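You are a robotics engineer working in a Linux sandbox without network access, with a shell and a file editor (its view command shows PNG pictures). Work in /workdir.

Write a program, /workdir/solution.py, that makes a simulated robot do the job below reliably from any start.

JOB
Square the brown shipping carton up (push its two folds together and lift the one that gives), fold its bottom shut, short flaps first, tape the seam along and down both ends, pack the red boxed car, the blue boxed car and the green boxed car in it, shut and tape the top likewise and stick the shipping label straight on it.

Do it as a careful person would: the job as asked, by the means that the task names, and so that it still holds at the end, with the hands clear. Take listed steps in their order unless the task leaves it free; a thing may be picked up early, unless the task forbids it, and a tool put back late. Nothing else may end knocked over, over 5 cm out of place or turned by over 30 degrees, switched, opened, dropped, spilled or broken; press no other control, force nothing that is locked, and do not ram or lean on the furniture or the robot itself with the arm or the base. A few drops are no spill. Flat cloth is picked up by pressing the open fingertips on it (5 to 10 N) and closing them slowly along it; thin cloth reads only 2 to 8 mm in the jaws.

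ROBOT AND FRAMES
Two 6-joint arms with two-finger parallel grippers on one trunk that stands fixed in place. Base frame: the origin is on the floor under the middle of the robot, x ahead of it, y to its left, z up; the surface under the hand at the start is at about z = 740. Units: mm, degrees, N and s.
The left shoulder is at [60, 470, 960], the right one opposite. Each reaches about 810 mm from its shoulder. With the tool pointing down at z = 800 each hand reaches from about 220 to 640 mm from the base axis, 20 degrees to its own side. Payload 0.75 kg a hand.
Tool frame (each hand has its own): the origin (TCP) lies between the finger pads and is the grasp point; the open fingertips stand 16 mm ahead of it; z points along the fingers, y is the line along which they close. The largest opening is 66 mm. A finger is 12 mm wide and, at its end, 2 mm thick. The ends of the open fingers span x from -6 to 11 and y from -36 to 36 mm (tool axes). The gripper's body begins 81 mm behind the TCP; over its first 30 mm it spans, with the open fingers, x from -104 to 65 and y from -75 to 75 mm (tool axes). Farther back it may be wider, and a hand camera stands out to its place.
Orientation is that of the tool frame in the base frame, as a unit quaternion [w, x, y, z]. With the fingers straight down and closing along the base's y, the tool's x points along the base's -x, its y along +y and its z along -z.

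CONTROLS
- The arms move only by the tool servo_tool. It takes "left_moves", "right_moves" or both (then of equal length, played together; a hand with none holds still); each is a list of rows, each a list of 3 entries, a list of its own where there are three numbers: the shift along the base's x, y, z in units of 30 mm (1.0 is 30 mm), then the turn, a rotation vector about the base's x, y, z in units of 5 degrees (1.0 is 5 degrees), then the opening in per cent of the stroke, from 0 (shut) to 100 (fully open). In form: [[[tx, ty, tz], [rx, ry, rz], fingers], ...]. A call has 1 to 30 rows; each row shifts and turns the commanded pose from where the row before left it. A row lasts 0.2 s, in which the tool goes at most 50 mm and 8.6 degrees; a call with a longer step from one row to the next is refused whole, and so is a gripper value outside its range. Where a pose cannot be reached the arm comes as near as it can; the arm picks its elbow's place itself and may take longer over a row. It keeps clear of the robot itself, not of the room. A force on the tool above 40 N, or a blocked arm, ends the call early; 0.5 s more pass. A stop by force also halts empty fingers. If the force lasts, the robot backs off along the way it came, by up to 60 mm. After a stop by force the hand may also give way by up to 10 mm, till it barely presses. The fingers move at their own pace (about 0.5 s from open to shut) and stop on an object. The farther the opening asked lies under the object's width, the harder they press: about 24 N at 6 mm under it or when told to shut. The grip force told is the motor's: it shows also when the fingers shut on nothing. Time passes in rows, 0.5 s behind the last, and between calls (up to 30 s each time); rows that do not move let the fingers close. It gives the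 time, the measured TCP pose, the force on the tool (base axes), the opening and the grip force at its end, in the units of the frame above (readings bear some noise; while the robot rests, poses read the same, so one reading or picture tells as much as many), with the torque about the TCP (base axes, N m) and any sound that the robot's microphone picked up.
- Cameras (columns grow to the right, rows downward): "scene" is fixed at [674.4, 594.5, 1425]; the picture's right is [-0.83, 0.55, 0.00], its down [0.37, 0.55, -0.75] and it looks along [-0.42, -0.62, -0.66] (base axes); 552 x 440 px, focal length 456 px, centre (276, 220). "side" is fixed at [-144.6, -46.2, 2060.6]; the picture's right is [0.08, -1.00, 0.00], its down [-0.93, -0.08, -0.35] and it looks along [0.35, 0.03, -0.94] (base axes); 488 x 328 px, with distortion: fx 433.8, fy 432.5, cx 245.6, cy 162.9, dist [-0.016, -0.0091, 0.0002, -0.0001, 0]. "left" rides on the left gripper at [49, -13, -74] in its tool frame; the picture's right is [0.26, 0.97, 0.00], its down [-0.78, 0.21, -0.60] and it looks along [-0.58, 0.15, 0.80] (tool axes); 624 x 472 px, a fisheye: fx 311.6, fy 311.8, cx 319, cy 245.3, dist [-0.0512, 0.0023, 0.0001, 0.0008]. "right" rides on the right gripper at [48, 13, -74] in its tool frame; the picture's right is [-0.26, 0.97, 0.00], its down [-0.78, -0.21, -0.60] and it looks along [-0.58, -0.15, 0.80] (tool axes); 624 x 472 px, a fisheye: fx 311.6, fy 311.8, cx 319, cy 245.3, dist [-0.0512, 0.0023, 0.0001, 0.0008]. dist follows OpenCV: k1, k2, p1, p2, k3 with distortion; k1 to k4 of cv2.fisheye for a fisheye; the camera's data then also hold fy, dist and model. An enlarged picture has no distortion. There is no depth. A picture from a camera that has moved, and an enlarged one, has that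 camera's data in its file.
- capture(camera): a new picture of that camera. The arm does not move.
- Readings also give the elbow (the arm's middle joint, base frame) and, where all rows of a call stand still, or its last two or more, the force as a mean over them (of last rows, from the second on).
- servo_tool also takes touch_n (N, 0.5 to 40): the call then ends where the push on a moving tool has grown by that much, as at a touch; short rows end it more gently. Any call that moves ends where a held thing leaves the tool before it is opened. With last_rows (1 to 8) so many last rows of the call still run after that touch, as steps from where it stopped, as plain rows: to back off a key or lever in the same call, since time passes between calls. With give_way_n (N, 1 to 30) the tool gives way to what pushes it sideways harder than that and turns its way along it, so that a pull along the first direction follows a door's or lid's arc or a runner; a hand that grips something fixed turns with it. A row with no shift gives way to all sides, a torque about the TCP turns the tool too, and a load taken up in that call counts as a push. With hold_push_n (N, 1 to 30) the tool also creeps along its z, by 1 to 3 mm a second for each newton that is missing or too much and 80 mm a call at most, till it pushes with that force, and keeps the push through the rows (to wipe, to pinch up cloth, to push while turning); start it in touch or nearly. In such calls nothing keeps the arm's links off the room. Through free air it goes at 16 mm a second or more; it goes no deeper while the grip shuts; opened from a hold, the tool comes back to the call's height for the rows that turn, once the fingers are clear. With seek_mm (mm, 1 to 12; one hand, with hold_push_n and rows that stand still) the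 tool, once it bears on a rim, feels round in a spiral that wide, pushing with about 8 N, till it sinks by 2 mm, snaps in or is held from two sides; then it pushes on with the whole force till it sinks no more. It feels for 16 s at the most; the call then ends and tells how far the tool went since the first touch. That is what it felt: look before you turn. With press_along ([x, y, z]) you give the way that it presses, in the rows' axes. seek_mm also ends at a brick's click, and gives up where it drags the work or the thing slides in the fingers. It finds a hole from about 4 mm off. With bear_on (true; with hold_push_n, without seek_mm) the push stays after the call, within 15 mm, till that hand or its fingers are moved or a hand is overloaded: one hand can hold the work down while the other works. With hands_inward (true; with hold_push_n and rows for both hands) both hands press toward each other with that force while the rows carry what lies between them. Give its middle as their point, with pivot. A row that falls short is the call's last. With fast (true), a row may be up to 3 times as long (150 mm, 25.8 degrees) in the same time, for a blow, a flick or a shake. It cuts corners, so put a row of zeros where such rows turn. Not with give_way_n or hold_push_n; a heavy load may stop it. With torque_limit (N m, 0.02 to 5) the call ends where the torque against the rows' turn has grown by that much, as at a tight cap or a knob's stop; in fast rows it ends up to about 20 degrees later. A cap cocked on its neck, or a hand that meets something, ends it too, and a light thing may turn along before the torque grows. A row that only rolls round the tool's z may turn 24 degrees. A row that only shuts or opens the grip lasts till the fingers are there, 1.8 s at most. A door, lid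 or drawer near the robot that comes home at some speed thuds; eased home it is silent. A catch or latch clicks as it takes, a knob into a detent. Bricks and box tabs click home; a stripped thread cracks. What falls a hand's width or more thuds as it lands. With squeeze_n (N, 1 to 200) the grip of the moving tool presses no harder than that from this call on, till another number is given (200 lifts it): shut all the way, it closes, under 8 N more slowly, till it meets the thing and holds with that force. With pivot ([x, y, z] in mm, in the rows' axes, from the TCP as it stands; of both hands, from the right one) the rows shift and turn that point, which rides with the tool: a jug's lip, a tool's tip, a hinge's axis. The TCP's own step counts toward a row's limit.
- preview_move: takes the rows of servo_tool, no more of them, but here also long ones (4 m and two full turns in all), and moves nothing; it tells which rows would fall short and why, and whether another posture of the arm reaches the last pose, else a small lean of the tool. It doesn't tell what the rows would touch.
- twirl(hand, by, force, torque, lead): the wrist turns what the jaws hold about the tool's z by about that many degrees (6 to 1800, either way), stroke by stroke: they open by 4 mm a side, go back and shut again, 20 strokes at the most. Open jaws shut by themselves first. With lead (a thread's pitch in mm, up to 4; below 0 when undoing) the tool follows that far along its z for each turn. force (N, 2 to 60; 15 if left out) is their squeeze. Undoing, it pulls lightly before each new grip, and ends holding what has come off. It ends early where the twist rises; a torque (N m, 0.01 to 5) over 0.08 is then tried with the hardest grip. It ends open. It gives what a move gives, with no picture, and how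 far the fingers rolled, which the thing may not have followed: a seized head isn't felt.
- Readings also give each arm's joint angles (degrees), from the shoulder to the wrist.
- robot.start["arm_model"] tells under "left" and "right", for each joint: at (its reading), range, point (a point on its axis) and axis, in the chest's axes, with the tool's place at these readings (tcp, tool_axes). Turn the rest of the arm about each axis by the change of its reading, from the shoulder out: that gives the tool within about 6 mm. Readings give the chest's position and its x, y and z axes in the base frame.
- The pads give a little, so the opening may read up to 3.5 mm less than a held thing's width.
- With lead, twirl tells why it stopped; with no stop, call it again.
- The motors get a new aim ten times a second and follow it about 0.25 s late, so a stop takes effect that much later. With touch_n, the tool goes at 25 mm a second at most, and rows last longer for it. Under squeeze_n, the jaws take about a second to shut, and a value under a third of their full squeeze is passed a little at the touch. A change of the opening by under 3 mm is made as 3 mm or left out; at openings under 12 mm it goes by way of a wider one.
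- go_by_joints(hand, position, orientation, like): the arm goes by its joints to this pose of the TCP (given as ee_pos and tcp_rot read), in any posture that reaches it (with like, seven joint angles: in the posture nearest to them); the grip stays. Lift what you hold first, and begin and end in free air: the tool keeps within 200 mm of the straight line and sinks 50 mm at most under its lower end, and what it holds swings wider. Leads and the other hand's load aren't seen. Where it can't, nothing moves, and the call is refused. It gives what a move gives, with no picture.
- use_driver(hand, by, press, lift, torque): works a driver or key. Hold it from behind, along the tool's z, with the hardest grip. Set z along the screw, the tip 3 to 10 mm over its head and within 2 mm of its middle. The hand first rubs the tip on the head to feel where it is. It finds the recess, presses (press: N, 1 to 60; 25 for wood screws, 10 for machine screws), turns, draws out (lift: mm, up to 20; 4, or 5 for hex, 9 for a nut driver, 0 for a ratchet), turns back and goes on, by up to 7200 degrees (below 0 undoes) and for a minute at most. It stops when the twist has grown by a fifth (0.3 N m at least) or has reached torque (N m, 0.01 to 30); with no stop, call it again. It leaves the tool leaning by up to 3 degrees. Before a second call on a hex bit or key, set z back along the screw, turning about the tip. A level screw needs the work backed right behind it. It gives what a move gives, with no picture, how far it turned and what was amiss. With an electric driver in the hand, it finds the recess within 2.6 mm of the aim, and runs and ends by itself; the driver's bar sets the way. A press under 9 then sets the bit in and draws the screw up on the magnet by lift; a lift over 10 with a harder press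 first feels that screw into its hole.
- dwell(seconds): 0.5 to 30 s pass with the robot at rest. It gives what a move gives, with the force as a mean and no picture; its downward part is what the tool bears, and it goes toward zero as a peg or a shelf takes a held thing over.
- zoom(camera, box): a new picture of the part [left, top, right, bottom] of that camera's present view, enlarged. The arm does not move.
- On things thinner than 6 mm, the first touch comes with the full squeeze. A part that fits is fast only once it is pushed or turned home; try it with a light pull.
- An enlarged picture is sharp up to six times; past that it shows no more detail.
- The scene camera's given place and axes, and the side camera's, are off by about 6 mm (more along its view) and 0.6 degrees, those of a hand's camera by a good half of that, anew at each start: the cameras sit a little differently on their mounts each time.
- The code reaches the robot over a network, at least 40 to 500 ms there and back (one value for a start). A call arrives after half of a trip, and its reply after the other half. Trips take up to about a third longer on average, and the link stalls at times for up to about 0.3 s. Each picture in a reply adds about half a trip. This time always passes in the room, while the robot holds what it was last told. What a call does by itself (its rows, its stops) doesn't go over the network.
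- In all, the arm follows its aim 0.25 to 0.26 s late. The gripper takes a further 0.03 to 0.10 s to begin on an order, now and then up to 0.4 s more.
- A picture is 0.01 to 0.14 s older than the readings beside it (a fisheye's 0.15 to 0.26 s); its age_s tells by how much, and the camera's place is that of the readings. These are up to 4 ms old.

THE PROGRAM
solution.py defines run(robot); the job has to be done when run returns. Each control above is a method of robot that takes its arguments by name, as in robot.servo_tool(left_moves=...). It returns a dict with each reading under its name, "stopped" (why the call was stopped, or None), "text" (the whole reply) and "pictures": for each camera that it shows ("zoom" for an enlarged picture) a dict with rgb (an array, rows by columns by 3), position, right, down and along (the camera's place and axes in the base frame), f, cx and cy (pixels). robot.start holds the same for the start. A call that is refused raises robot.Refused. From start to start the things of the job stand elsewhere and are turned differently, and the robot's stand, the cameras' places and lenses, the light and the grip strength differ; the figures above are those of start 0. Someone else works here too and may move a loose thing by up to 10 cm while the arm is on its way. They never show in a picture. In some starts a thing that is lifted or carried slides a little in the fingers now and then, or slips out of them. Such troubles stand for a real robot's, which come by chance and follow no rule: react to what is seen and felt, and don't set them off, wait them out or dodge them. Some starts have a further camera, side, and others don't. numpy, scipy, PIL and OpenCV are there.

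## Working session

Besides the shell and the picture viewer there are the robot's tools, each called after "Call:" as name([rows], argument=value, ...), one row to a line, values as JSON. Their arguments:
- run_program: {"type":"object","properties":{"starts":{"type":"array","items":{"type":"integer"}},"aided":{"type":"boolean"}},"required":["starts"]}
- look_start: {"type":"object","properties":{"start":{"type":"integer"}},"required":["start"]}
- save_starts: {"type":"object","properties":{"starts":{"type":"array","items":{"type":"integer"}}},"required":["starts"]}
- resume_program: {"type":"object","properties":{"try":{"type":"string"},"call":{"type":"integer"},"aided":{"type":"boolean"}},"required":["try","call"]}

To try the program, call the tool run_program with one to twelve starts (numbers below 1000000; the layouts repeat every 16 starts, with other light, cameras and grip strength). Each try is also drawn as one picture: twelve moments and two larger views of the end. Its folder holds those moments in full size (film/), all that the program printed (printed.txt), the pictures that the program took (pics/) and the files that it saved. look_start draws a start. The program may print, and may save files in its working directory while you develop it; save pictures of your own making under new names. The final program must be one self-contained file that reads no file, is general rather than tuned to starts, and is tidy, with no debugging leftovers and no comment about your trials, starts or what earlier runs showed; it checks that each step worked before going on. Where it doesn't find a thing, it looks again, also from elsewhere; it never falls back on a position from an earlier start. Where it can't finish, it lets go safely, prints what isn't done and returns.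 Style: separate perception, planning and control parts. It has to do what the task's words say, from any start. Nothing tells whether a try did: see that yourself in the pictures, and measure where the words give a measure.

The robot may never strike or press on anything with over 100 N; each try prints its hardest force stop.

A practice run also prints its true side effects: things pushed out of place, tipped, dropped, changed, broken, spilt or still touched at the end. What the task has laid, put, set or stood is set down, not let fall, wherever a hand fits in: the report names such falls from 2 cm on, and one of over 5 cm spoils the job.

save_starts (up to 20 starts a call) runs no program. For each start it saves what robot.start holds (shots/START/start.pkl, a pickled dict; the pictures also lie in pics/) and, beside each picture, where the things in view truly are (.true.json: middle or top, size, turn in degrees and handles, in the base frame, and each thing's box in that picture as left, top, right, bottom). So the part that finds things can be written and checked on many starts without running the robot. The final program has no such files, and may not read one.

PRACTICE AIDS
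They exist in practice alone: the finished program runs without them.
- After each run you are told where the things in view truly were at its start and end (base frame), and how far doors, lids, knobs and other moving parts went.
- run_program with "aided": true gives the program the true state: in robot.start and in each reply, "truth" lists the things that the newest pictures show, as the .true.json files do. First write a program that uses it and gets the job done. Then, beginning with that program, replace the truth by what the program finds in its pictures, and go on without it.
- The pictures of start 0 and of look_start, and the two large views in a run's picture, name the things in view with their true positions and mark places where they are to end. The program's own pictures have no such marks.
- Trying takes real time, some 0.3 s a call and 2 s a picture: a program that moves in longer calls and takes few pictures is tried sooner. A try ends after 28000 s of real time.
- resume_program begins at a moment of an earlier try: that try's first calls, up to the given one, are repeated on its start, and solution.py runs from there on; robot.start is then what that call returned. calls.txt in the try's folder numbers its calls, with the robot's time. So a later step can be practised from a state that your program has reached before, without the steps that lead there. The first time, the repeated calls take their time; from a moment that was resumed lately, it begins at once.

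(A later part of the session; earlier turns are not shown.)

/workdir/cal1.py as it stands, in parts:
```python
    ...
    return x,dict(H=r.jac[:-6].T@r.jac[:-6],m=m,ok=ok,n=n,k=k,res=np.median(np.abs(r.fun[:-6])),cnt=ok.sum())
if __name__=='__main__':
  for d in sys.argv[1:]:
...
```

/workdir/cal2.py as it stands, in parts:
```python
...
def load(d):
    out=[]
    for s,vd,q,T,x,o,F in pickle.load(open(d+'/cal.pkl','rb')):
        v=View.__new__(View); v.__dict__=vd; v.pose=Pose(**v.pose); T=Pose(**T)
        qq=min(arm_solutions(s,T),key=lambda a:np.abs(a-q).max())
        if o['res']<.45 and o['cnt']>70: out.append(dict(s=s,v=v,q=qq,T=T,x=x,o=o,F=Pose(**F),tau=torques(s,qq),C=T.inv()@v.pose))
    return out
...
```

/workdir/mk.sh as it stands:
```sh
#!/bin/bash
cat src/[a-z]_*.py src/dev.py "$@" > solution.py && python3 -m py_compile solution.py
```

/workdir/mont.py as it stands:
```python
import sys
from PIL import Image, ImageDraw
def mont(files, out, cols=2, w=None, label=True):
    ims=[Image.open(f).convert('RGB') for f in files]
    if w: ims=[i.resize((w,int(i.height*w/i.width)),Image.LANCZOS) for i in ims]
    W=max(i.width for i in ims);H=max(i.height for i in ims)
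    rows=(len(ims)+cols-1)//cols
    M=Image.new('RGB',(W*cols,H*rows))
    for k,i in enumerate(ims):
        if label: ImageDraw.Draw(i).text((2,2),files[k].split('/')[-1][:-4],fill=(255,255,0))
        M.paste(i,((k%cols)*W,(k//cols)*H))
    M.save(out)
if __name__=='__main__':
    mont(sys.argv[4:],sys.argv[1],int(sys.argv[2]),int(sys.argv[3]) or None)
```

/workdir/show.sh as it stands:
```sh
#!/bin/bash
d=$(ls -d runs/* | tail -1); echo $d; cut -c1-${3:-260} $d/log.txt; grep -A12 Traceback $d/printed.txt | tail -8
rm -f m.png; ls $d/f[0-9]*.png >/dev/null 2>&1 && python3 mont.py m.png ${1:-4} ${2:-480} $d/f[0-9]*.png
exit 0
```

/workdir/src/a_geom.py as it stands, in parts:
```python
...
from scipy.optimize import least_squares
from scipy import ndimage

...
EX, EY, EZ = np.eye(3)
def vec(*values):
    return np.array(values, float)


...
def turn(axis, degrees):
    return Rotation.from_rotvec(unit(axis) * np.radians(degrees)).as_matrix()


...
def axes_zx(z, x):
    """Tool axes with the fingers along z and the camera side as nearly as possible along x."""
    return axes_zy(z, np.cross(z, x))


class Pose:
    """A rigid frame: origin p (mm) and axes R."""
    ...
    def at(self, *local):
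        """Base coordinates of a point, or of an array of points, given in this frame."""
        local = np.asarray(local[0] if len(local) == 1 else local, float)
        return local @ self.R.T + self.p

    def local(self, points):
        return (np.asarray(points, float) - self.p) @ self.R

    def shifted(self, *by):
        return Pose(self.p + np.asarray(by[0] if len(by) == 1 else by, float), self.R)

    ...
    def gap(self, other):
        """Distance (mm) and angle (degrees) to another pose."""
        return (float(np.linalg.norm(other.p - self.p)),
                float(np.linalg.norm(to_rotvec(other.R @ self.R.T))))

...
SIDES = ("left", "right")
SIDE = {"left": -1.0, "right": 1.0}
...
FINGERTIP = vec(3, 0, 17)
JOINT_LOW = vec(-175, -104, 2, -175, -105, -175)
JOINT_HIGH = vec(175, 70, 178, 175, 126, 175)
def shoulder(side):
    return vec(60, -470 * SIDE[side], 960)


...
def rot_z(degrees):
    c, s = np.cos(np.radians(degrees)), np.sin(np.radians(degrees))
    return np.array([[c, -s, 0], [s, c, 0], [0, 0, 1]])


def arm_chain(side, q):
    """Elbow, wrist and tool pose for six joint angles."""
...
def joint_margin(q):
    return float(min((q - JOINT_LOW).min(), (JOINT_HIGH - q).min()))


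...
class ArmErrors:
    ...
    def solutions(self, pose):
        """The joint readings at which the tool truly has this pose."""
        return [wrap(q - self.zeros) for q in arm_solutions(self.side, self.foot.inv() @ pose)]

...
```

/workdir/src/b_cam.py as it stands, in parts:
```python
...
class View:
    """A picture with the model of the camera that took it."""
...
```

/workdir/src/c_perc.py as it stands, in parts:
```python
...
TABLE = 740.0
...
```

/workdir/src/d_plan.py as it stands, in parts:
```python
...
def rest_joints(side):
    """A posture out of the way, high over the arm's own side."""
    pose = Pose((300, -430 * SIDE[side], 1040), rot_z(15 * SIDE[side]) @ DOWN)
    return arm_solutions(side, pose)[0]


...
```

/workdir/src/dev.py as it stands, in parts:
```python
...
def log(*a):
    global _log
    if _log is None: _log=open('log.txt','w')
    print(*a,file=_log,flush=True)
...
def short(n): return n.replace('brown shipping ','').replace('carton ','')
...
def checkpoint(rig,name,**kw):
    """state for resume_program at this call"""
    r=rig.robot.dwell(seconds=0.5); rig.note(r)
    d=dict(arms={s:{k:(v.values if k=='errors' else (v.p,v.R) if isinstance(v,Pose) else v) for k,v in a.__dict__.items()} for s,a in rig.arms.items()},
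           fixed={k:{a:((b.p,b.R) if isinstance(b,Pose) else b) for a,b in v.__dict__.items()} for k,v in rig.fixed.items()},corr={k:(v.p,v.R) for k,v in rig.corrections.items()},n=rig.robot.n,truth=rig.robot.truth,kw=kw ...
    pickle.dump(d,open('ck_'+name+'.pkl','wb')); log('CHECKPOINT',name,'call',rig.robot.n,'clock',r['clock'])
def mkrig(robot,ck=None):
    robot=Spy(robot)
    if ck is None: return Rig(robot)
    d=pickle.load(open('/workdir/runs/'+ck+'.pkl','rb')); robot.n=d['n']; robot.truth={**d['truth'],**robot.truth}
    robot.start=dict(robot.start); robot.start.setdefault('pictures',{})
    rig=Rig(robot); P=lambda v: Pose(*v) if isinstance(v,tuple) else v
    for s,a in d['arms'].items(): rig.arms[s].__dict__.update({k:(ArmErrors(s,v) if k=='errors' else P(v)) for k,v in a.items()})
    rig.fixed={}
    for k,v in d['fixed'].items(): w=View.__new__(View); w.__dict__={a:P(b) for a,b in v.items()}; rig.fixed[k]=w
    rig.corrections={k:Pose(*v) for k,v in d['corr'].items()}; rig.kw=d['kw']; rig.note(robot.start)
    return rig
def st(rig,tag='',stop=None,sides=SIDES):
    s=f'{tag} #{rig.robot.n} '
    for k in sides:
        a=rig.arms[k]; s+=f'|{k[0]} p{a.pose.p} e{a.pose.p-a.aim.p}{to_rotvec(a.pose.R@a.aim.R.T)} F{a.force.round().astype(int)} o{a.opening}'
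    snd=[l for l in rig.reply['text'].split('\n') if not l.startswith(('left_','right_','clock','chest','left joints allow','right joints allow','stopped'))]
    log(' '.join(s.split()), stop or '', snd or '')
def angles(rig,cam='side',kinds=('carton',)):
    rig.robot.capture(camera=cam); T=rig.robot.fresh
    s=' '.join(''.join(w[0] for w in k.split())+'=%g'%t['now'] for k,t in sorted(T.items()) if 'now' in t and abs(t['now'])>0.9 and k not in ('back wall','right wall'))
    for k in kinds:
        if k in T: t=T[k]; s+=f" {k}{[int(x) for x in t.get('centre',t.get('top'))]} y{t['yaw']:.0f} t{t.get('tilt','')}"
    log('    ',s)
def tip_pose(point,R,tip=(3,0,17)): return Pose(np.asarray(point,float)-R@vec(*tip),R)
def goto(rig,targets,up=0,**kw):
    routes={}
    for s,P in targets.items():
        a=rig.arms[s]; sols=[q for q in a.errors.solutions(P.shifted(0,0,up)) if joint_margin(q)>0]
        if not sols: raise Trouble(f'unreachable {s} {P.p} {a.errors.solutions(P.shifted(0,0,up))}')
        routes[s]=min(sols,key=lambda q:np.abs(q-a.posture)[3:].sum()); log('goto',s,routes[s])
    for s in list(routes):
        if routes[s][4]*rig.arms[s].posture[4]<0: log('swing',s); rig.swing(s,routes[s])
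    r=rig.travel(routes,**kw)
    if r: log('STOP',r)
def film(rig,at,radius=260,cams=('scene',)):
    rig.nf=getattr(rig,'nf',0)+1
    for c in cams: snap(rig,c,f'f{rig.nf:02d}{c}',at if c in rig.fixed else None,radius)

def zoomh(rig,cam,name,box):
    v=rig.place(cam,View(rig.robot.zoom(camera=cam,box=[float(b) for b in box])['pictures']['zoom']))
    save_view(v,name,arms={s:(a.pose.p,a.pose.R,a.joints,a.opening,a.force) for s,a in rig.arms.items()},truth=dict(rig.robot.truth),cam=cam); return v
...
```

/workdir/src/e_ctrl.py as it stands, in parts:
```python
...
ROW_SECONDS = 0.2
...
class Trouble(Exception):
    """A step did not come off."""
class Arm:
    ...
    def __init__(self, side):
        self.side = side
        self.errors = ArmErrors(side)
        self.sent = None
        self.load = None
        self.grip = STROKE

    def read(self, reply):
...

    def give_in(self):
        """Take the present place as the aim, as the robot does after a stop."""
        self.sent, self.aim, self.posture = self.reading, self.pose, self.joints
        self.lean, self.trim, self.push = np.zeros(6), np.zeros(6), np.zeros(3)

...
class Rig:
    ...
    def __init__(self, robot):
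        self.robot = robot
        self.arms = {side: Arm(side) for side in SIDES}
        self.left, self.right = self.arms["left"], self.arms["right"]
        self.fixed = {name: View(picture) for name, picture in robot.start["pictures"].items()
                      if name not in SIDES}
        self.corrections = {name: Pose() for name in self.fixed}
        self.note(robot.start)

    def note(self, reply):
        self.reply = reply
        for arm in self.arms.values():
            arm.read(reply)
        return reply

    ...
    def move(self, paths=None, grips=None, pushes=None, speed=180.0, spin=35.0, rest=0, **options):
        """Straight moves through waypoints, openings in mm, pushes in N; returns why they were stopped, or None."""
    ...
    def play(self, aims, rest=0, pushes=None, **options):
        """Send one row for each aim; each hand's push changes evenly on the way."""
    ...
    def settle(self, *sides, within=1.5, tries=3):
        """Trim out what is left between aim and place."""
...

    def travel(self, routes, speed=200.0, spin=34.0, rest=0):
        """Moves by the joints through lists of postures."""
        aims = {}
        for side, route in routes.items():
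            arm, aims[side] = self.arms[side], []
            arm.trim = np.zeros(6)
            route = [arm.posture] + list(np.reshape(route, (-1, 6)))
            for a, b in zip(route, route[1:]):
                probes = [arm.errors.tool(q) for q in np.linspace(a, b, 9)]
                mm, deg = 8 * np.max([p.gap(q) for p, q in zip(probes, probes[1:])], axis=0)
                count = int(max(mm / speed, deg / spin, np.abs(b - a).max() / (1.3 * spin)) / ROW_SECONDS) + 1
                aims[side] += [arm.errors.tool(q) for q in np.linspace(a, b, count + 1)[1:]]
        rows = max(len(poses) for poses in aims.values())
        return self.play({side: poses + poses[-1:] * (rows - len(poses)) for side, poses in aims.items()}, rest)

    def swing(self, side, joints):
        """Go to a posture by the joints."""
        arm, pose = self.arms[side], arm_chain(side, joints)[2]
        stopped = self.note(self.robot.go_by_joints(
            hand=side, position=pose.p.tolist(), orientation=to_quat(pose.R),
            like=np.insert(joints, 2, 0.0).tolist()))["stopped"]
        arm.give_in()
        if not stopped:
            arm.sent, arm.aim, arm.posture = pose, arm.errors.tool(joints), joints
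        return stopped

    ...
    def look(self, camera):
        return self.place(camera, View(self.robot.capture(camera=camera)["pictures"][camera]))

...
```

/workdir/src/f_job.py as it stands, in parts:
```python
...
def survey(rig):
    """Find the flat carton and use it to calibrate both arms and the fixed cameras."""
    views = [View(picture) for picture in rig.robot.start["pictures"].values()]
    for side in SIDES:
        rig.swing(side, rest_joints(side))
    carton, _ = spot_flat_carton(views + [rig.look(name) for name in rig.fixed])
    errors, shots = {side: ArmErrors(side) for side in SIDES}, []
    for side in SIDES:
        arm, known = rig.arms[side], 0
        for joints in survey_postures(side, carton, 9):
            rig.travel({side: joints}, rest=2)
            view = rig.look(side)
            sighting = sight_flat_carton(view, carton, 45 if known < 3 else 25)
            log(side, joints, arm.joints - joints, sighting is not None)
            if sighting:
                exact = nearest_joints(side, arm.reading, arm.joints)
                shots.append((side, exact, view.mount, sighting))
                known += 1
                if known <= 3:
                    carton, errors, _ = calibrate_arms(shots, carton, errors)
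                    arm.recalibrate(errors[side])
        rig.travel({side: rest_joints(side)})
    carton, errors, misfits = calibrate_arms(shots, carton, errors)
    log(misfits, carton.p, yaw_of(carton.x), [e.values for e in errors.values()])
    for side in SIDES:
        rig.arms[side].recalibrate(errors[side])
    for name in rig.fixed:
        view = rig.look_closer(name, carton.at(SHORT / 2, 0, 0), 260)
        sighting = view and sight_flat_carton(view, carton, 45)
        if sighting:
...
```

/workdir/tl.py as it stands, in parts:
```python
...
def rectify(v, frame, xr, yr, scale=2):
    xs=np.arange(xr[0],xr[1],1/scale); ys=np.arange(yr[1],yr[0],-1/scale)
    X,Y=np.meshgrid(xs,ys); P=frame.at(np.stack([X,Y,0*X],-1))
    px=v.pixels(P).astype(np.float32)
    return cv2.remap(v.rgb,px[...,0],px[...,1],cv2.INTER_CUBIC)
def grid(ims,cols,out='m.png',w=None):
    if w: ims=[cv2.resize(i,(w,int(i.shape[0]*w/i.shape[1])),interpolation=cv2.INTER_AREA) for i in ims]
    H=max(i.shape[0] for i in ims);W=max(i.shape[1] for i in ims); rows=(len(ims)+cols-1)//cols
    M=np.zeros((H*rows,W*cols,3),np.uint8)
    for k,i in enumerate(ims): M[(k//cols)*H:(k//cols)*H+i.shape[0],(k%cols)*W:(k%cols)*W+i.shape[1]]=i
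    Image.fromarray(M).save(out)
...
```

Call:
resume_program(try="020_start4", call=60, aided=true)

```text
start 4: the program ran to its end; ended at 181 s after 28 calls; force stops 0; side effects: ship carton back is still touched; ship carton back top is still touched; picture: runs/022_start4/film.png
truly, at the start (base frame, mm): brown shipping carton middle [396.0, 104.0, 742.0], turned -105.0 degrees; red boxed car middle [308.0, 383.0, 761.0], turned -74.0 degrees; brown shipping carton inside top [351.0, 116.0, 816.0], turned -105.0 degrees; blue boxed car middle [395.0, 399.0, 761.0], turned -92.0 degrees; green boxed car middle [531.0, 328.0, 761.0], turned -60.0 degrees; shipping label middle [584.0, -281.0, 815.0], turned -66.0 degrees; brown shipping carton back bottom flap middle [271.0, -12.0, 751.0], turned to 0.0 degrees (shut 90.0, open 0.0); brown shipping carton back wall middle [358.0, -36.0, 751.0], turned to 178.0 degrees (shut 90.0, open 0.0); brown shipping carton front bottom flap middle [309.0, 127.0, 742.0], turned to 0.0 degrees (shut 90.0, open 0.0); brown shipping carton back top flap middle [445.0, -60.0, 751.0], turned to 0.0 degrees (shut 90.0, open 0.0); brown shipping carton left bottom flap middle [321.0, 153.0, 748.0], turned to 0.0 degrees (shut 90.0, open 0.0); brown shipping carton left wall middle [404.0, 130.0, 748.0], turned to 2.0 degrees (shut 90.0, open 0.0); brown shipping carton front top flap middle [483.0, 80.0, 742.0], turned to 0.0 degrees (shut 90.0, open 0.0); brown shipping carton left top flap middle [487.0, 107.0, 748.0], turned to 0.0 degrees (shut 90.0, open 0.0); red tape gun middle [405.0, -314.0, 769.0], turned -72.0 degrees; label feeder middle [608.0, -270.0, 777.0], turned -66.0 degrees
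truly, at the end (base frame, mm): brown shipping carton middle [430.0, 94.0, 743.0], turned -102.0 degrees; red boxed car middle [308.0, 383.0, 761.0], turned -74.0 degrees; brown shipping carton inside top [384.0, 103.0, 817.0], turned -102.0 degrees; blue boxed car middle [395.0, 399.0, 761.0], turned -92.0 degrees; green boxed car middle [531.0, 328.0, 761.0], turned -60.0 degrees; shipping label middle [584.0, -281.0, 815.0], turned -66.0 degrees; brown shipping carton back wall middle [399.0, -48.0, 750.0], turned to 178.0 degrees (shut 90.0, open 0.0); brown shipping carton back top flap middle [487.0, -67.0, 750.0], turned to 0.4 degrees (shut 90.0, open 0.0); brown shipping carton front top flap middle [518.0, 74.0, 743.0], turned to 0.1 degrees (shut 90.0, open 0.0); brown shipping carton back bottom flap middle [311.0, -29.0, 750.0], turned to 0.0 degrees (shut 90.0, open 0.0); brown shipping carton left wall middle [436.0, 121.0, 749.0], turned to 2.0 degrees (shut 90.0, open 0.0); brown shipping carton front bottom flap middle [342.0, 113.0, 743.0], turned to 0.0 degrees (shut 90.0, open 0.0); brown shipping carton left top flap middle [520.0, 102.0, 749.0], turned to 0.0 degrees (shut 90.0, open 0.0); brown shipping carton left bottom flap middle [351.0, 139.0, 749.0], turned to 0.0 degrees (shut 90.0, open 0.0); label feeder middle [608.0, -270.0, 777.0], turned -66.0 degrees; carton leaflet middle [761.0, 44.0, 873.0], turned -84.0 degrees
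truly, parts that move: brown shipping carton back bottom flap turns from 90 (shut) to 0 (open) degrees: 0 at the start, 0 to 0 on the way, 0 at the end; brown shipping carton back wall turns from 90 (shut) to 0 (open) degrees: 178 at the start, 178 to 178 on the way, 178 at the end; brown shipping carton front bottom flap turns from 90 (shut) to 0 (open) degrees: 0 at the start, 0 to 0 on the way, 0 at the end; brown shipping carton back top flap turns from 90 (shut) to 0 (open) degrees: 0 at the start, 0 to 0.4 on the way, 0.4 at the end; brown shipping carton left bottom flap turns from 90 (shut) to 0 (open) degrees: 0 at the start, 0 to 0 on the way, 0 at the end; brown shipping carton left wall turns from 90 (shut) to 0 (open) degrees: 2 at the start, 2 to 2 on the way, 2 at the end; brown shipping carton front top flap turns from 90 (shut) to 0 (open) degrees: 0 at the start, 0 to 0.1 on the way, 0.1 at the end; brown shipping carton left top flap turns from 90 (shut) to 0 (open) degrees: 0 at the start, 0 to 0 on the way, 0 at the end
```

```bash
cd /workdir && ./show.sh 5 380 200
```

```text
runs/022_start4
press #63 |r p[433.6 -9.9 773.8] e[ 0.2 -0.6 1.7][ 0.2 -0.2 0. ] F[ 7 8 15] o66.1  
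     lw=2 carton[431, 95, 744] y-103 t2
goto left [  76.9   29.3  110.   -75.1   45.1 -145.5]
above #70 |l p[288.6 83.9 839.8] e[-4.9 31.1 50. ][-77.5 21.1 73.8] F[-1 5 3] o66.1  ["left hand out of reach, approached as far as the arm can: row 1 (row 1: the arm would meet the robot's body; shor
table #71 |l p[288.6 83.8 839.9] e[-4.9 31. 62.1][-77.6 21. 73.9] F[-1 6 4] o66.1  ["left hand out of reach, approached as far as the arm can: row 1 (row 1: the arm would meet the robot's body; short 
z0 97.82277824817629
ready #75 |l p[275.2 68.9 919. ] e[-18.3 16.1 38. ][-68.4 18.8 65.3] F[-1 4 3] o66.1  
CHECKPOINT pre call 77 clock 168.9
in #78 |l p[290.1 65.8 915.5] e[-19. 16.6 34.5][-67.9 18.8 65.2] F[-3 7 2] o66.1  
     lw=2 carton[430, 94, 743] y-102 t1
no entry
arc12 #81 |l p[288.9 67.8 840.4] e[-24.4 19.5 42.8][-67.4 20.4 64.6] F[ 0 -2 2] o66.1  ["left hand out of reach, approached as far as the arm can: row 13 (row 13: the arm would meet the robot's body; 
     lw=2 carton[430, 94, 743] y-102 t1
arc30 #83 |l p[300.6 63.8 853.3] e[-25.3 18.5 41.1][-67.1 20.4 65. ] F[ 0 0 -6] o66.1  
     lw=2 carton[430, 94, 743] y-102 t1
arc50 #85 |l p[314.2 58.9 868.3] e[-23.7 16.3 41.4][-66.8 19.8 65.2] F[ 0 0 -6] o66.1  
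     lw=2 carton[430, 94, 743] y-102 t1
```

View /workdir/m.png

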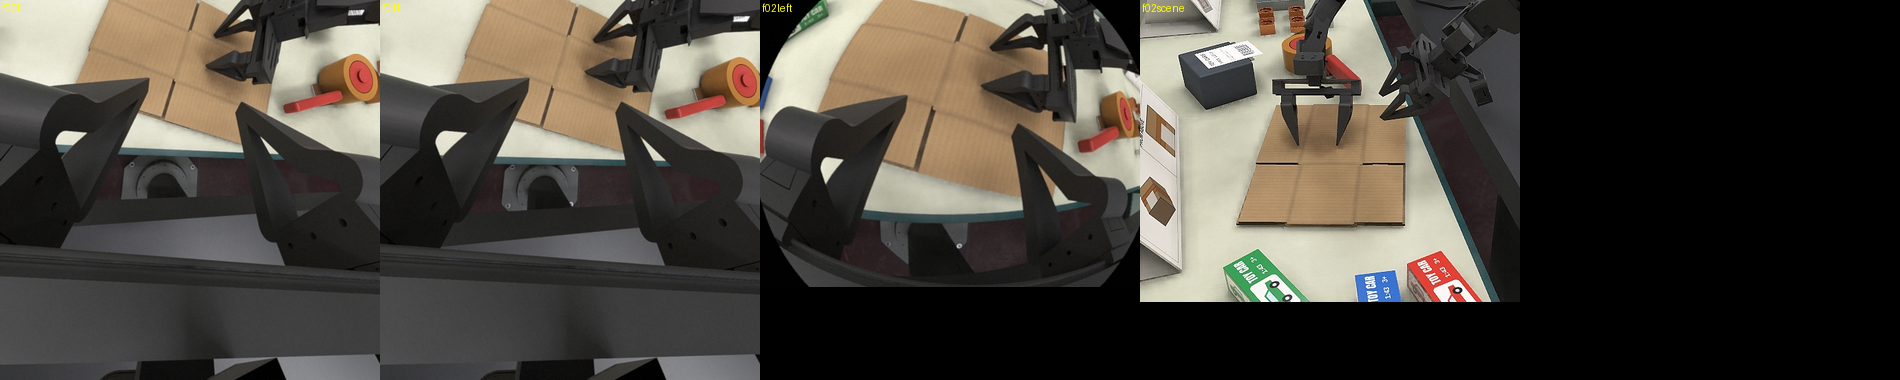

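```bash
cd /workdir && cat > lay.py <<'E'
from tl import *
def truth(s):
    T={}
    for f in glob.glob(f'shots/{s}/pics/*.true.json'):
        L=json.load(open(f)); L=L if isinstance(L,list) else L['things']
        for t in L: T[short(t['name'])]=t
    return T
if __name__=='__main__':
    ims=[]
    for s in range(16):
        T=truth(s); st_=pickle.load(open(f'shots/{s}/start.pkl','rb')); v=View(st_['pictures']['side'])
        sc=.4; F=Pose((0,0,740),rot_z(-90)); im=np.ascontiguousarray(rectify(v,F,(-560,560),(100,900),sc))
        px=lambda p:(np.stack([(-p[...,1]+560)*sc,(900-p[...,0])*sc],-1)).astype(np.int32)
        for k,t in T.items():
            if 'size' in t and 'centre' in t and any(w in k for w in('car','gun','feeder','leaflet')) and k!='carton':
                P=Pose(t['centre'],rot_z(t['yaw'])); a,b=t['size'][:2]
                cv2.polylines(im,[px(P.at(np.array([(-a,-b,0),(a,-b,0),(a,b,0),(-a,b,0)])/2))],True,(255,0,255),1)
        t=T['carton'];P=Pose(t['centre'],rot_z(t['yaw']))
        cv2.polylines(im,[px(P.at(np.array([(-100,-126,0),(245,-126,0),(245,126,0),(-100,126,0)])))],True,(255,255,0),1)
        for x in (200,400,600): cv2.line(im,tuple(px(vec(x,560)).tolist()),tuple(px(vec(x,-560)).tolist()),(0,200,255),1)
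        for y in (-200,0,200): cv2.line(im,tuple(px(vec(100,y)).tolist()),tuple(px(vec(900,y)).tolist()),(0,200,255),1)
        cv2.putText(im,str(s),(3,15),0,.6,(255,255,0),2); ims.append(im)
    grid(ims,4)
E
python3 lay.py
```

```text
Traceback (most recent call last):
  File "/workdir/lay.py", line 18, in <module>
    t=T['carton'];P=Pose(t['centre'],rot_z(t['yaw']))
      ~^^^^^^^^^^
KeyError: 'carton'
```

View /workdir/m.png

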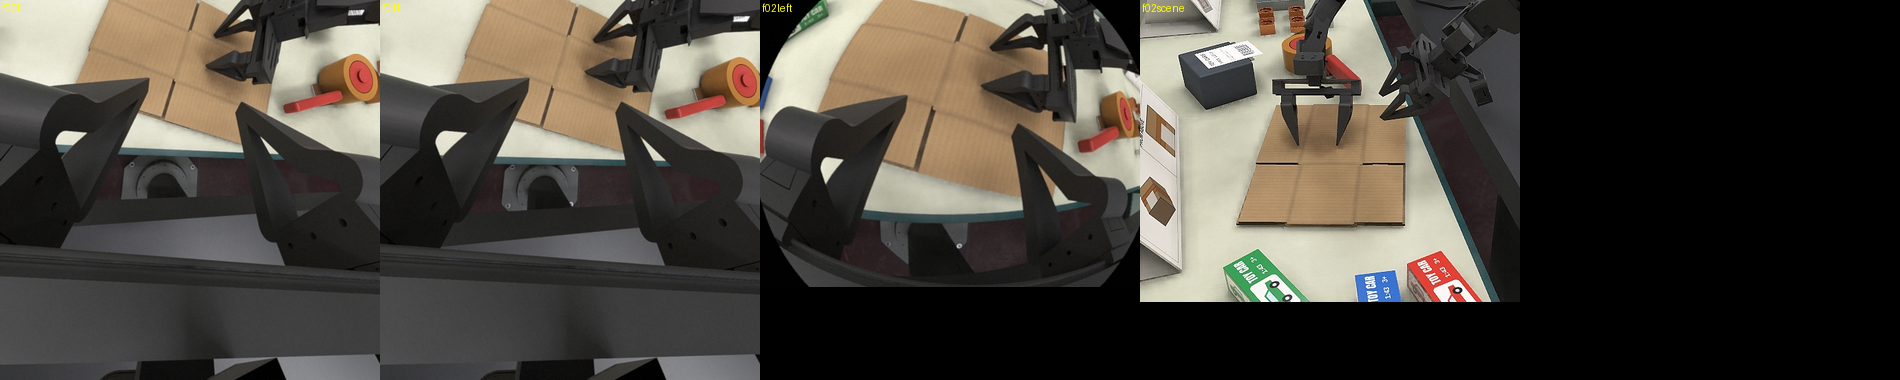

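```bash
cd /workdir && rm m.png; python3 - <<'E'
s=open('lay.py').read()
s=s.replace("t=T['carton'];P=Pose(t['centre'],rot_z(t['yaw']))","t=T.get('carton') or T['inside'];P=Pose(t['centre'],rot_z(t['yaw'])) if 'centre' in t else Pose(t['top'],rot_z(t['yaw']))@Pose((0,47,0))")
s=s.replace("and k!='carton':","and k!='carton':")
open('lay.py','w').write(s)
E
python3 lay.py
```

```text
(no output)
```

View /workdir/m.png

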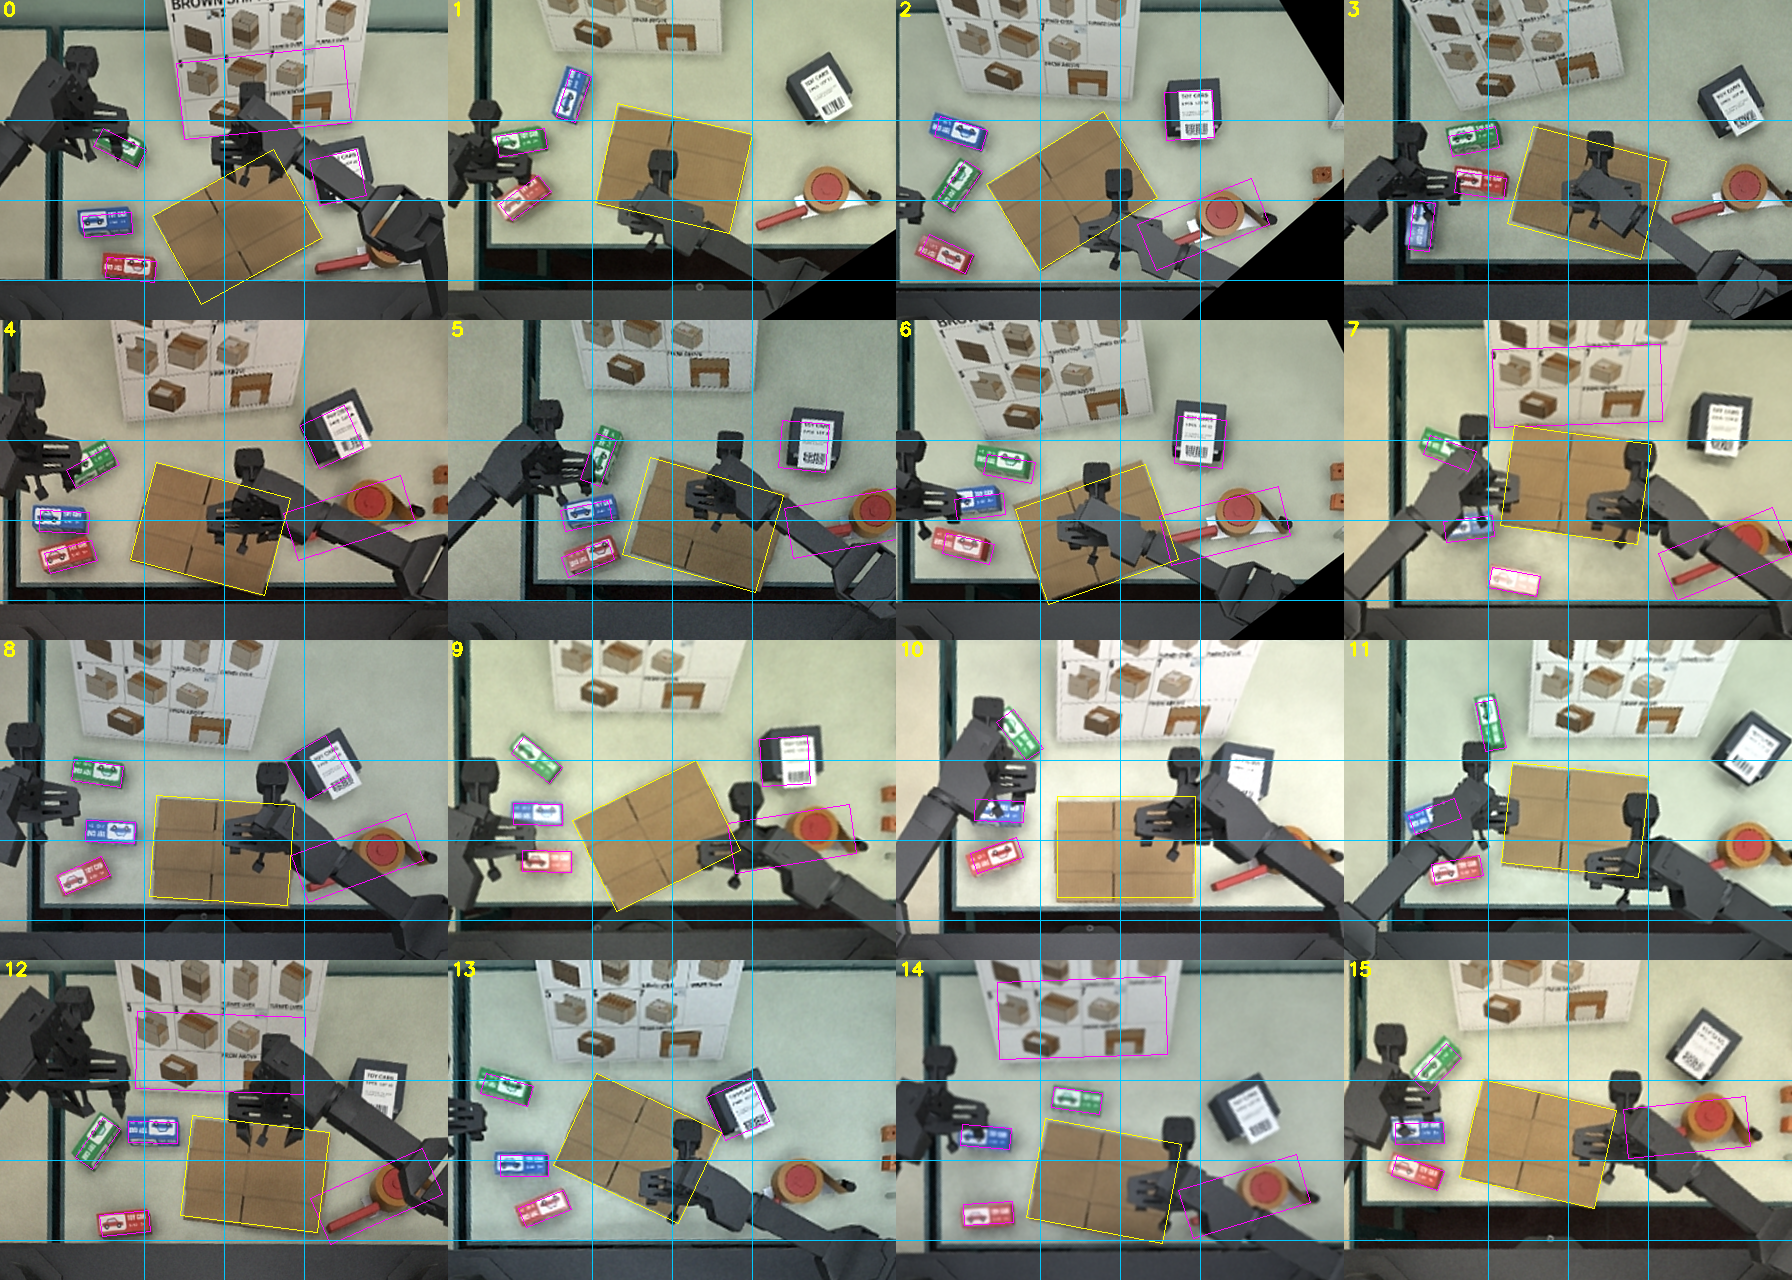

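```bash
cd /workdir && cat > src/d_plan0.py <<'E'
E
rm src/d_plan0.py; git init -q . 2>/dev/null; printf 'runs\nshots\n*.png\n__pycache__\npics\nstart0\n' > .gitignore
mv src/d_plan.py src/g_post.py; mv src/e_ctrl.py src/k_ctrl.py; mv src/f_job.py src/p_job.py
cat > src/f_space.py <<'E'


# ---------------------------------------------------------------- planning: room and routes

class Box:
    """A block about the origin of a frame."""

    def __init__(self, frame, size):
        self.frame, self.half = frame, np.asarray(size, float) / 2

    @classmethod
    def between(cls, frame, low, high):
        return cls(frame @ Pose(np.add(low, high) / 2), np.subtract(high, low))

    def balls(self, spacing=22.0):
        """Balls (x, y, z, radius) that fill the block."""
        radius = min(self.half.min(), spacing * 0.7)
        axes = [np.linspace(-h, h, int(np.ceil(2 * h / spacing)) + 1) for h in self.half - radius]
        points = self.frame.at(np.stack(np.meshgrid(*axes), -1).reshape(-1, 3))
        return np.column_stack([points, np.full(len(points), radius)])


FIXTURES = {"table": Box.between(Pose(), (150, -1500, 600), (1500, 1500, TABLE)),
            "robot": Box.between(Pose(), (-400, -700, 700), (172, 700, 846))}


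def hand_balls(side, opening):
    """Balls (x, y, z, radius) that make up a hand, in its tool's frame."""
    finger = [(0, 1.2, 15.5, 1.5), (7, 1.2, 15.5, 1.5), (-1, 3, 8, 3.3), (7, 3, 8, 3.3), (-4, 6, -3, 6), (7, 6, -3, 6),
              (-7, 10, -17, 9), (7, 10, -17, 9), (-10, 15, -34, 12), (9, 15, -34, 12), (-15, 18, -56, 13),
              (16, 18, -56, 13)]
    balls = [(x, s * (opening / 2 + y), z, r) for x, y, z, r in finger for s in (-1, 1)]
    balls += [(x, y, -86, 18) for x in (-15, 8) for y in np.linspace(-60, 60, 7)]
    balls += [(-52, 0, -110, 20), (-72, 0, -100, 24), (-84, 0, -108, 24), (28, 10 * SIDE[side], -84, 10),
              (48.5, 13 * SIDE[side], -74, 14)]
    return np.array(balls + [(0, 0, z, 35) for z in (-120, -147, -174, -198)], float)


def placed(pose, balls):
    return np.column_stack([pose.at(balls[:, :3]), balls[:, 3]])


def arm_balls(side, joints, errors, hand):
    """Balls that make up an arm with its hand, in the base frame."""
    elbow, wrist, tool = arm_chain(side, joints + errors.zeros)
    links = np.concatenate([np.linspace(wrist, elbow, 9)[1:], np.linspace(elbow, shoulder(side), 6)[1:3]])
    return np.concatenate([placed(tool, hand), np.column_stack([links, np.full(len(links), 36.0)])])


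class Room:
    """What one arm has to keep clear of: blocks, and the balls of the other arm."""

    def __init__(self, side, errors, hand, boxes, balls=None):
        self.side, self.errors, self.hand, self.balls = side, errors, hand, balls
        self.names = list(boxes)
        self.axes = np.array([box.frame.R for box in boxes.values()])
        self.middles = np.array([box.frame.p for box in boxes.values()])[:, None]
        self.halves = np.array([box.half for box in boxes.values()])[:, None]

    def gaps(self, joints):
        """The least distance to each block and, last, to the other arm."""
        own = arm_balls(self.side, joints, self.errors, self.hand)
        beyond = np.abs((own[:, :3] - self.middles) @ self.axes) - self.halves
        outside = np.sqrt((np.maximum(beyond, 0) ** 2).sum(-1)) + np.minimum(beyond.max(-1), 0)
        other = np.inf
        if self.balls is not None:
            other = (cdist(own[:, :3], self.balls[:, :3]) - own[:, 3:] - self.balls[:, 3]).min()
        return np.append((outside - own[:, 3]).min(1), other)

    def follow(self, poses, joints):
        """The postures along a row of tool poses; None where a joint's end or the straight wrist is met."""
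        postures = []
        for pose in poses:
            following = self.errors.joints(pose, joints)
            if (following is None or joint_margin(following) < 3 or following[2] < 22 or abs(following[4]) < WRIST_BENT
                    or np.abs(following - joints).max() > 45):
                return None
            postures.append(following)
            joints = following
        return postures

    def route(self, start, goal, margin=28.0):
        """Postures that lead from start to goal, as far from all things as margin or the two ends; else None."""
        ends = [(q, self.gaps(q)) for q in (start, goal)]
        reach = vec(9, 9, 7, 4, 4.5, 2.5)

        def free(q):
            needed = np.min([np.maximum(gaps - 1.5, -8) + 0.2 * max(0, np.linalg.norm((q - end) * reach) - 25)
                             for end, gaps in ends], axis=0)
            return q[2] > 21 and (self.gaps(q) >= np.minimum(margin, needed)).all()

        def joined(a, b):
            count = int(np.linalg.norm((b - a) * reach) / 20) + 2
            shares = np.linspace(0, 1, count)[1:]
            return all(free(a + share * (b - a)) for share in np.append(shares[count // 2::4], shares))

        def raised(q, height):
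            return self.errors.joints(self.errors.tool(q).shifted(0, 0, height), q)

        for height in (0, 60, 140):
            path = [start] + [raised(q, height) for q in (start, goal) if height] + [goal]
            if all(q is not None and joint_margin(q) > 2 for q in path[1:-1]) and all(map(joined, path, path[1:])):
                return self.shortened(path, joined)
        return self.shortened(self.searched(start, goal, joined, reach), joined)

    def searched(self, start, goal, joined, reach):
        """Grow a tree of postures from either end till they meet."""
        chance = np.random.default_rng(1)
        low = np.maximum(np.minimum(start, goal) - vec(35, 45, 45, 60, 50, 50), JOINT_LOW + vec(3, 3, 22, 3, 3, 3))
        high = np.minimum(np.maximum(start, goal) + vec(20, 15, 30, 60, 50, 50), JOINT_HIGH - vec(3, 3, 30, 3, 3, 3))
        trees = [[[start]], [[goal]]]

        def nearest(tree, q):
            return tree[int(np.linalg.norm((np.array([branch[-1] for branch in tree]) - q) * reach, axis=1).argmin())]

        for attempt in range(2500):
            grown, other = trees[attempt % 2], trees[1 - attempt % 2]
            toward = chance.uniform(low, high)
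            branch = nearest(grown, toward)
            step = toward - branch[-1]
            q = branch[-1] + step * min(1, chance.uniform(40, 260) / np.linalg.norm(step * reach))
            if joined(branch[-1], q):
                grown.append(branch + [q])
                meeting = nearest(other, q)
                if joined(q, meeting[-1]):
                    return (grown[-1] + meeting[::-1])[::-1 if attempt % 2 else 1]
        return None

    @staticmethod
    def shortened(path, joined):
        if path is None:
            return None
        at, kept = 0, []
        while at < len(path) - 1:
            at = next((k for k in range(len(path) - 1, at + 1, -1) if joined(path[at], path[k])), at + 1)
            kept.append(path[at])
        return kept
E
python3 - <<'E'
g=open('src/a_geom.py').read()
g=g.replace("from scipy import ndimage","from scipy.spatial.distance import cdist\nfrom scipy import ndimage").replace("JOINT_LOW =","WRIST_BENT = 9.0\nJOINT_LOW =")
open('src/a_geom.py','w').write(g)
c=open('src/k_ctrl.py').read()
c=c.replace("        self.load = None\n","        self.load = None\n        self.burden = np.zeros((0, 4))\n")
c=c.replace('''    def give_in(self):''','''    def hand(self, opening=None):
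        """Balls that make up the hand and what it holds."""
        return np.concatenate([hand_balls(self.side, self.grip if opening is None else opening), self.burden])

    def balls(self):
        return arm_balls(self.side, self.posture, self.errors, self.hand())

    def give_in(self):''')
c=c.replace("        self.note(robot.start)\n","        self.things = {}\n        self.note(robot.start)\n")
old=c[c.index('    def travel('):c.index('    def swing(')]
new='''    def room(self, side, without=(), opening=None, alone=False):
        """What an arm has to keep clear of, leaving out the things whose names begin as given."""
        arm, other = self.arms[side], self.arms[SIDES[side == "left"]]
        boxes = {name: box for name, box in {**FIXTURES, **self.things}.items() if not name.startswith(tuple(without))}
        return Room(side, arm.errors, arm.hand(opening), boxes, None if alone else other.balls())

    def go(self, side, goal, grip=None, without=(), rest=0, pace=1.0):
        """Take an arm round all known things to a posture, or to a pose by its nearest posture."""
        arm = self.arms[side]
        room = self.room(side, without, None if grip is None else max(grip, arm.grip))
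        goals = [goal]
        if isinstance(goal, Pose):
            goals = sorted((q for q in arm.errors.solutions(goal) if joint_margin(q) > 2 and abs(q[4]) > WRIST_BENT),
                           key=lambda q: np.abs(q - arm.posture).sum())
        route = next(filter(None, (room.route(arm.posture, q) for q in goals)), None)
        if route is None:
            raise Trouble(f"the {side} arm finds no way")
        arm.grip = arm.grip if grip is None else grip
        stopped = self.travel(side, route, rest, pace)
        if stopped:
            raise Trouble(f"the {side} arm was stopped on its way: {stopped}")

    def travel(self, side, route, rest=0, pace=1.0):
        """Move by the joints through postures; where the wrist is nearly straight, rows won't do."""
        arm, postures = self.arms[side], []
        arm.trim = np.zeros(6)
        route = [arm.posture] + list(np.reshape(route, (-1, 6)))
        for a, b in zip(route, route[1:]):
            probes = [arm.errors.tool(q) for q in np.linspace(a, b, 9)]
            mm, deg = 8 * np.max([p.gap(q) for p, q in zip(probes, probes[1:])], axis=0)
            count = int(max(mm / 215, deg / 38, np.abs(b - a).max() / 46) / pace / ROW_SECONDS) + 1
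            postures += list(np.linspace(a, b, count + 1)[1:])
        while postures:
            bent = [q[4] * np.sign(arm.posture[4]) > WRIST_BENT for q in postures]
            count = bent.index(False) if False in bent else len(bent)
            rows, postures = [arm.errors.tool(q) for q in postures[:count]], postures[count:]
            stopped = rows and self.play({side: rows}, 0 if postures else rest, {side: np.zeros(3)})
            if postures and not stopped:
                count = next((k for k, q in enumerate(postures) if abs(q[4]) > WRIST_BENT), len(postures) - 1)
                stopped = self.swing(side, postures[count])
                postures = postures[min(count + 1, len(postures) - 1):] if abs(arm.posture[4]) > WRIST_BENT else []
            if stopped:
                return stopped
        return None

'''
c=c.replace(old,new)
open('src/k_ctrl.py','w').write(c)
j=open('src/p_job.py').read()
j=j.replace("rig.travel({side: joints}, rest=2)","rig.travel(side, joints, rest=2)").replace("rig.travel({side: rest_joints(side)})","rig.travel(side, rest_joints(side))")
open('src/p_job.py','w').write(j)
d=open('src/dev.py').read()
old=d[d.index('def goto('):d.index('def film(')]
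d=d.replace(old,'''def tthings(rig):
    for k,t in rig.robot.truth.items():
        if 'size' in t and 'centre' in t and k not in('carton','shipping label'): rig.things[k]=Box(Pose(t['centre'],rot_z(t['yaw'])),t['size'])
def tight(rig,side,pose,without=(),opening=None):
    room=rig.room(side,without,opening); out=[]
    for q in rig.arms[side].errors.solutions(pose):
        g=room.gaps(q); n=room.names+['arm']; out.append(f"{q.round().astype(int)} m{joint_margin(q):.0f} "+' '.join(f'{n[k]}:{g[k]:.0f}' for k in np.argsort(g)[:3]))
    log('tight',side,' | '.join(out))
''')
d=d.replace("rig.corrections={k:Pose(*v) for k,v in d['corr'].items()};","rig.corrections={k:Pose(*v) for k,v in d['corr'].items()}; rig.things={k:Box(Pose(*v[:2]),v[2]) for k,v in d.get('things',{}).items()};")
d=d.replace("n=rig.robot.n,truth","things={k:(b.frame.p,b.frame.R,b.half*2) for k,b in rig.things.items()},n=rig.robot.n,truth")
open('src/dev.py','w').write(d)
E
cat > exp/e4.py <<'E'
def run(robot):
    rig=mkrig(robot); C=survey(rig)
    for c in rig.fixed: rig.look(c)
    tthings(rig); log(list(rig.things)); log(rig.robot.truth['carton'])
    checkpoint(rig,'cal',C=(C.p,C.R))
E
./mk.sh exp/e4.py; git add -A >/dev/null; git commit -qm wip
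```

```text
bash: git: command not found
bash: git: command not found
```

Call:
run_program(starts=[1], aided=true)

```text
start 1: the program ran to its end; ended at 103 s after 50 calls; force stops 0; side effects: none; picture: runs/023_start1/film.png
truly, at the start (base frame, mm): brown shipping carton middle [495.0, 66.0, 742.0], turned -103.0 degrees; red boxed car middle [405.0, 366.0, 761.0], turned -53.0 degrees; brown shipping carton inside top [449.0, 76.0, 816.0], turned -103.0 degrees; blue boxed car middle [659.0, 246.0, 761.0], turned -18.0 degrees; green boxed car middle [543.0, 375.0, 761.0], turned -80.0 degrees; shipping label middle [643.0, -376.0, 815.0], turned -59.0 degrees; brown shipping carton left bottom flap middle [417.0, 112.0, 748.0], turned to 0.0 degrees (shut 90.0, open 0.0); brown shipping carton back bottom flap middle [375.0, -56.0, 751.0], turned to 0.0 degrees (shut 90.0, open 0.0); brown shipping carton front bottom flap middle [407.0, 86.0, 742.0], turned to 0.0 degrees (shut 90.0, open 0.0); brown shipping carton left wall middle [501.0, 93.0, 748.0], turned to 2.0 degrees (shut 90.0, open 0.0); brown shipping carton back wall middle [463.0, -75.0, 751.0], turned to 178.0 degrees (shut 90.0, open 0.0); brown shipping carton left top flap middle [585.0, 74.0, 748.0], turned to 0.0 degrees (shut 90.0, open 0.0); brown shipping carton front top flap middle [583.0, 46.0, 742.0], turned to 0.0 degrees (shut 90.0, open 0.0); brown shipping carton back top flap middle [551.0, -95.0, 751.0], turned to 0.0 degrees (shut 90.0, open 0.0)
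truly, at the end (base frame, mm): red boxed car middle [405.0, 366.0, 761.0], turned -53.0 degrees; brown shipping carton inside top [449.0, 76.0, 816.0], turned -103.0 degrees; blue boxed car middle [659.0, 246.0, 761.0], turned -18.0 degrees; green boxed car middle [543.0, 375.0, 761.0], turned -80.0 degrees; shipping label middle [643.0, -376.0, 815.0], turned -59.0 degrees; red tape gun middle [402.0, -348.0, 769.0], turned -70.0 degrees; guide pillar middle [405.0, -595.0, 775.0], turned -90.0 degrees; guide pillar middle [405.0, -655.0, 775.0], turned -90.0 degrees; cavity insert middle [485.0, -600.0, 753.0], turned 86.0 degrees; cavity insert middle [485.0, -675.0, 753.0], turned -90.0 degrees; cavity insert middle [560.0, -600.0, 753.0], turned -87.0 degrees; brown shipping carton left bottom flap middle [417.0, 112.0, 748.0], turned to 0.0 degrees (shut 90.0, open 0.0); clamp bar middle [380.0, -755.0, 746.0], turned -3.0 degrees
truly, parts that move: brown shipping carton left bottom flap turns from 90 (shut) to 0 (open) degrees: 0 at the start, 0 to 0 on the way, 0 at the end; brown shipping carton back bottom flap turns from 90 (shut) to 0 (open) degrees: 0 at the start, 0 to 0 on the way, 0 at the end; brown shipping carton front bottom flap turns from 90 (shut) to 0 (open) degrees: 0 at the start, 0 to 0 on the way, 0 at the end; brown shipping carton left wall turns from 90 (shut) to 0 (open) degrees: 2 at the start, 2 to 2 on the way, 2 at the end; brown shipping carton back wall turns from 90 (shut) to 0 (open) degrees: 178 at the start, 178 to 178 on the way, 178 at the end; brown shipping carton left top flap turns from 90 (shut) to 0 (open) degrees: 0 at the start, 0 to 0 on the way, 0 at the end; brown shipping carton front top flap turns from 90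 (shut) to 0 (open) degrees: 0 at the start, 0 to 0 on the way, 0 at the end; brown shipping carton back top flap turns from 90 (shut) to 0 (open) degrees: 0 at the start, 0 to 0 on the way, 0 at the end
```

```bash
cd /workdir && ./show.sh 5 380 300 | tail -8
```

```text
right [ 50.2  37.6  57.5  -3.5  61.4 156.2] [-0.2 -0.2  0.2 -0.1 -0.3 -0.1] True
right [ 39.2   0.5 113.7  38.4  21.2 115.3] [-0.2  0.7 -0.1  0.7 -0.6 -0.8] True
[0.5 0.7 0.8 0.7 1.6 1.  0.9 2.  1.9 0.7 1.4 1.2 2.5 1.2 1.5 1.7 1.6 4.2] [493.   65.6 740. ] -103.18665083632293 [array([-0.6, -0.1, -0. ,  2.2,  0.6, -3.6, -1.1, -4.9,  0.6,  0.1,  0.2,  0.3, -0.1,  1.9,  1.4, -0.1, -0.1]), array([-1.1, -0.3, -0.6,  2.5,  2.9,  5.6,  0.1, -0.1, -7.5, -0.1,  0.2,  
scene (2.0419647641450522, 1.1631976775089188)
side (2.696915909467453, 0.26003499085476167)
['red boxed car', 'blue boxed car', 'green boxed car', 'red tape gun', 'guide pillar', 'cavity insert', 'clamp bar', 'leaflet', 'label feeder']
{'name': 'brown shipping carton', 'centre': [495.0, 66.0, 742.0], 'size': [200.0, 106.0, 4.0], 'yaw': -103.0, 'tilt': 0, 'foot_top_z': [740.0, 743.0]}
CHECKPOINT cal call 50 clock 102.8
```

```bash
cd /workdir && cat > exp/e10.py <<'E'
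def run(robot):
    rig=mkrig(robot,'023_start1/ck_cal'); C=Pose(*rig.kw['C']); u,v=C.x,C.y
    RD=axes_zx(turn(v,40)@-EZ,u); tp=lambda p,R: tip_pose(p,R,(9,0,17))
    rig.go('right',tp(C.at(75,15,35),RD)); rig.settle('right')
    s=rig.move({'right':tp(C.at(75,15,13),RD)},speed=80)
    s=rig.move(pushes={'right':-20*EZ},rest=1); st(rig,'press',s,['right']); angles(rig)
    RL=axes_zx(turn(u,50)@-EZ,u); sy=-np.sign(RL[2,1]); tip=(3,35*sy,17)
    L=lambda vv,z,uu=75: tip_pose(C.at(uu,vv,z),RL,tip)
    tight(rig,'left',L(-134,0)); tight(rig,'left',L(-80,30))
    rig.go('left',L(-134,25),rest=1); rig.settle('left'); st(rig,'above',s,['left'])
    s=rig.move({'left':L(-134,0)},speed=40)
    s=rig.move(pushes={'left':-6*EZ},speed=20,rest=1); st(rig,'table',s,['left'])
    z0=C.local(rig.left.pose.at(tip))[2]; log('z0',z0)
    if abs(z0)>6: return
    s=rig.move({'left':L(-134,z0+5)},pushes={'left':0*EZ},speed=20,rest=1); rig.settle('left',within=0.7); st(rig,'ready',s,['left'])
    zoomh(rig,'left','f00l',(100,150,540,470))
    checkpoint(rig,'pre',C=(C.p,C.R),z0=z0)
    s=rig.move({'left':L(-116,z0+5)},speed=20,rest=1); st(rig,'in',s,['left']); angles(rig)
    zoomh(rig,'left','f01l',(100,150,540,470)); rig.nf=1
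    for a,r in ((12,60),(30,55),(50,55)):
        s=rig.move({'left':L(-53-r*np.cos(np.radians(a)),7+r*np.sin(np.radians(a)))},speed=30,rest=1); st(rig,f'arc{a}',s,['left']); angles(rig)
    film(rig,C.at(70,0,40),cams=('left','scene'))
    if rig.robot.truth['back bottom flap']['now']>-10: return
    s=rig.move({'left':[L(-105,30),L(-135,20)]},speed=40,rest=1); st(rig,'off',s,['left']); angles(rig)
    rig.robot.dwell(seconds=3); angles(rig); film(rig,C.at(70,0,40))
    checkpoint(rig,'raised',C=(C.p,C.R),z0=z0)
E
./mk.sh exp/e10.py
```

```text
(no output)
```

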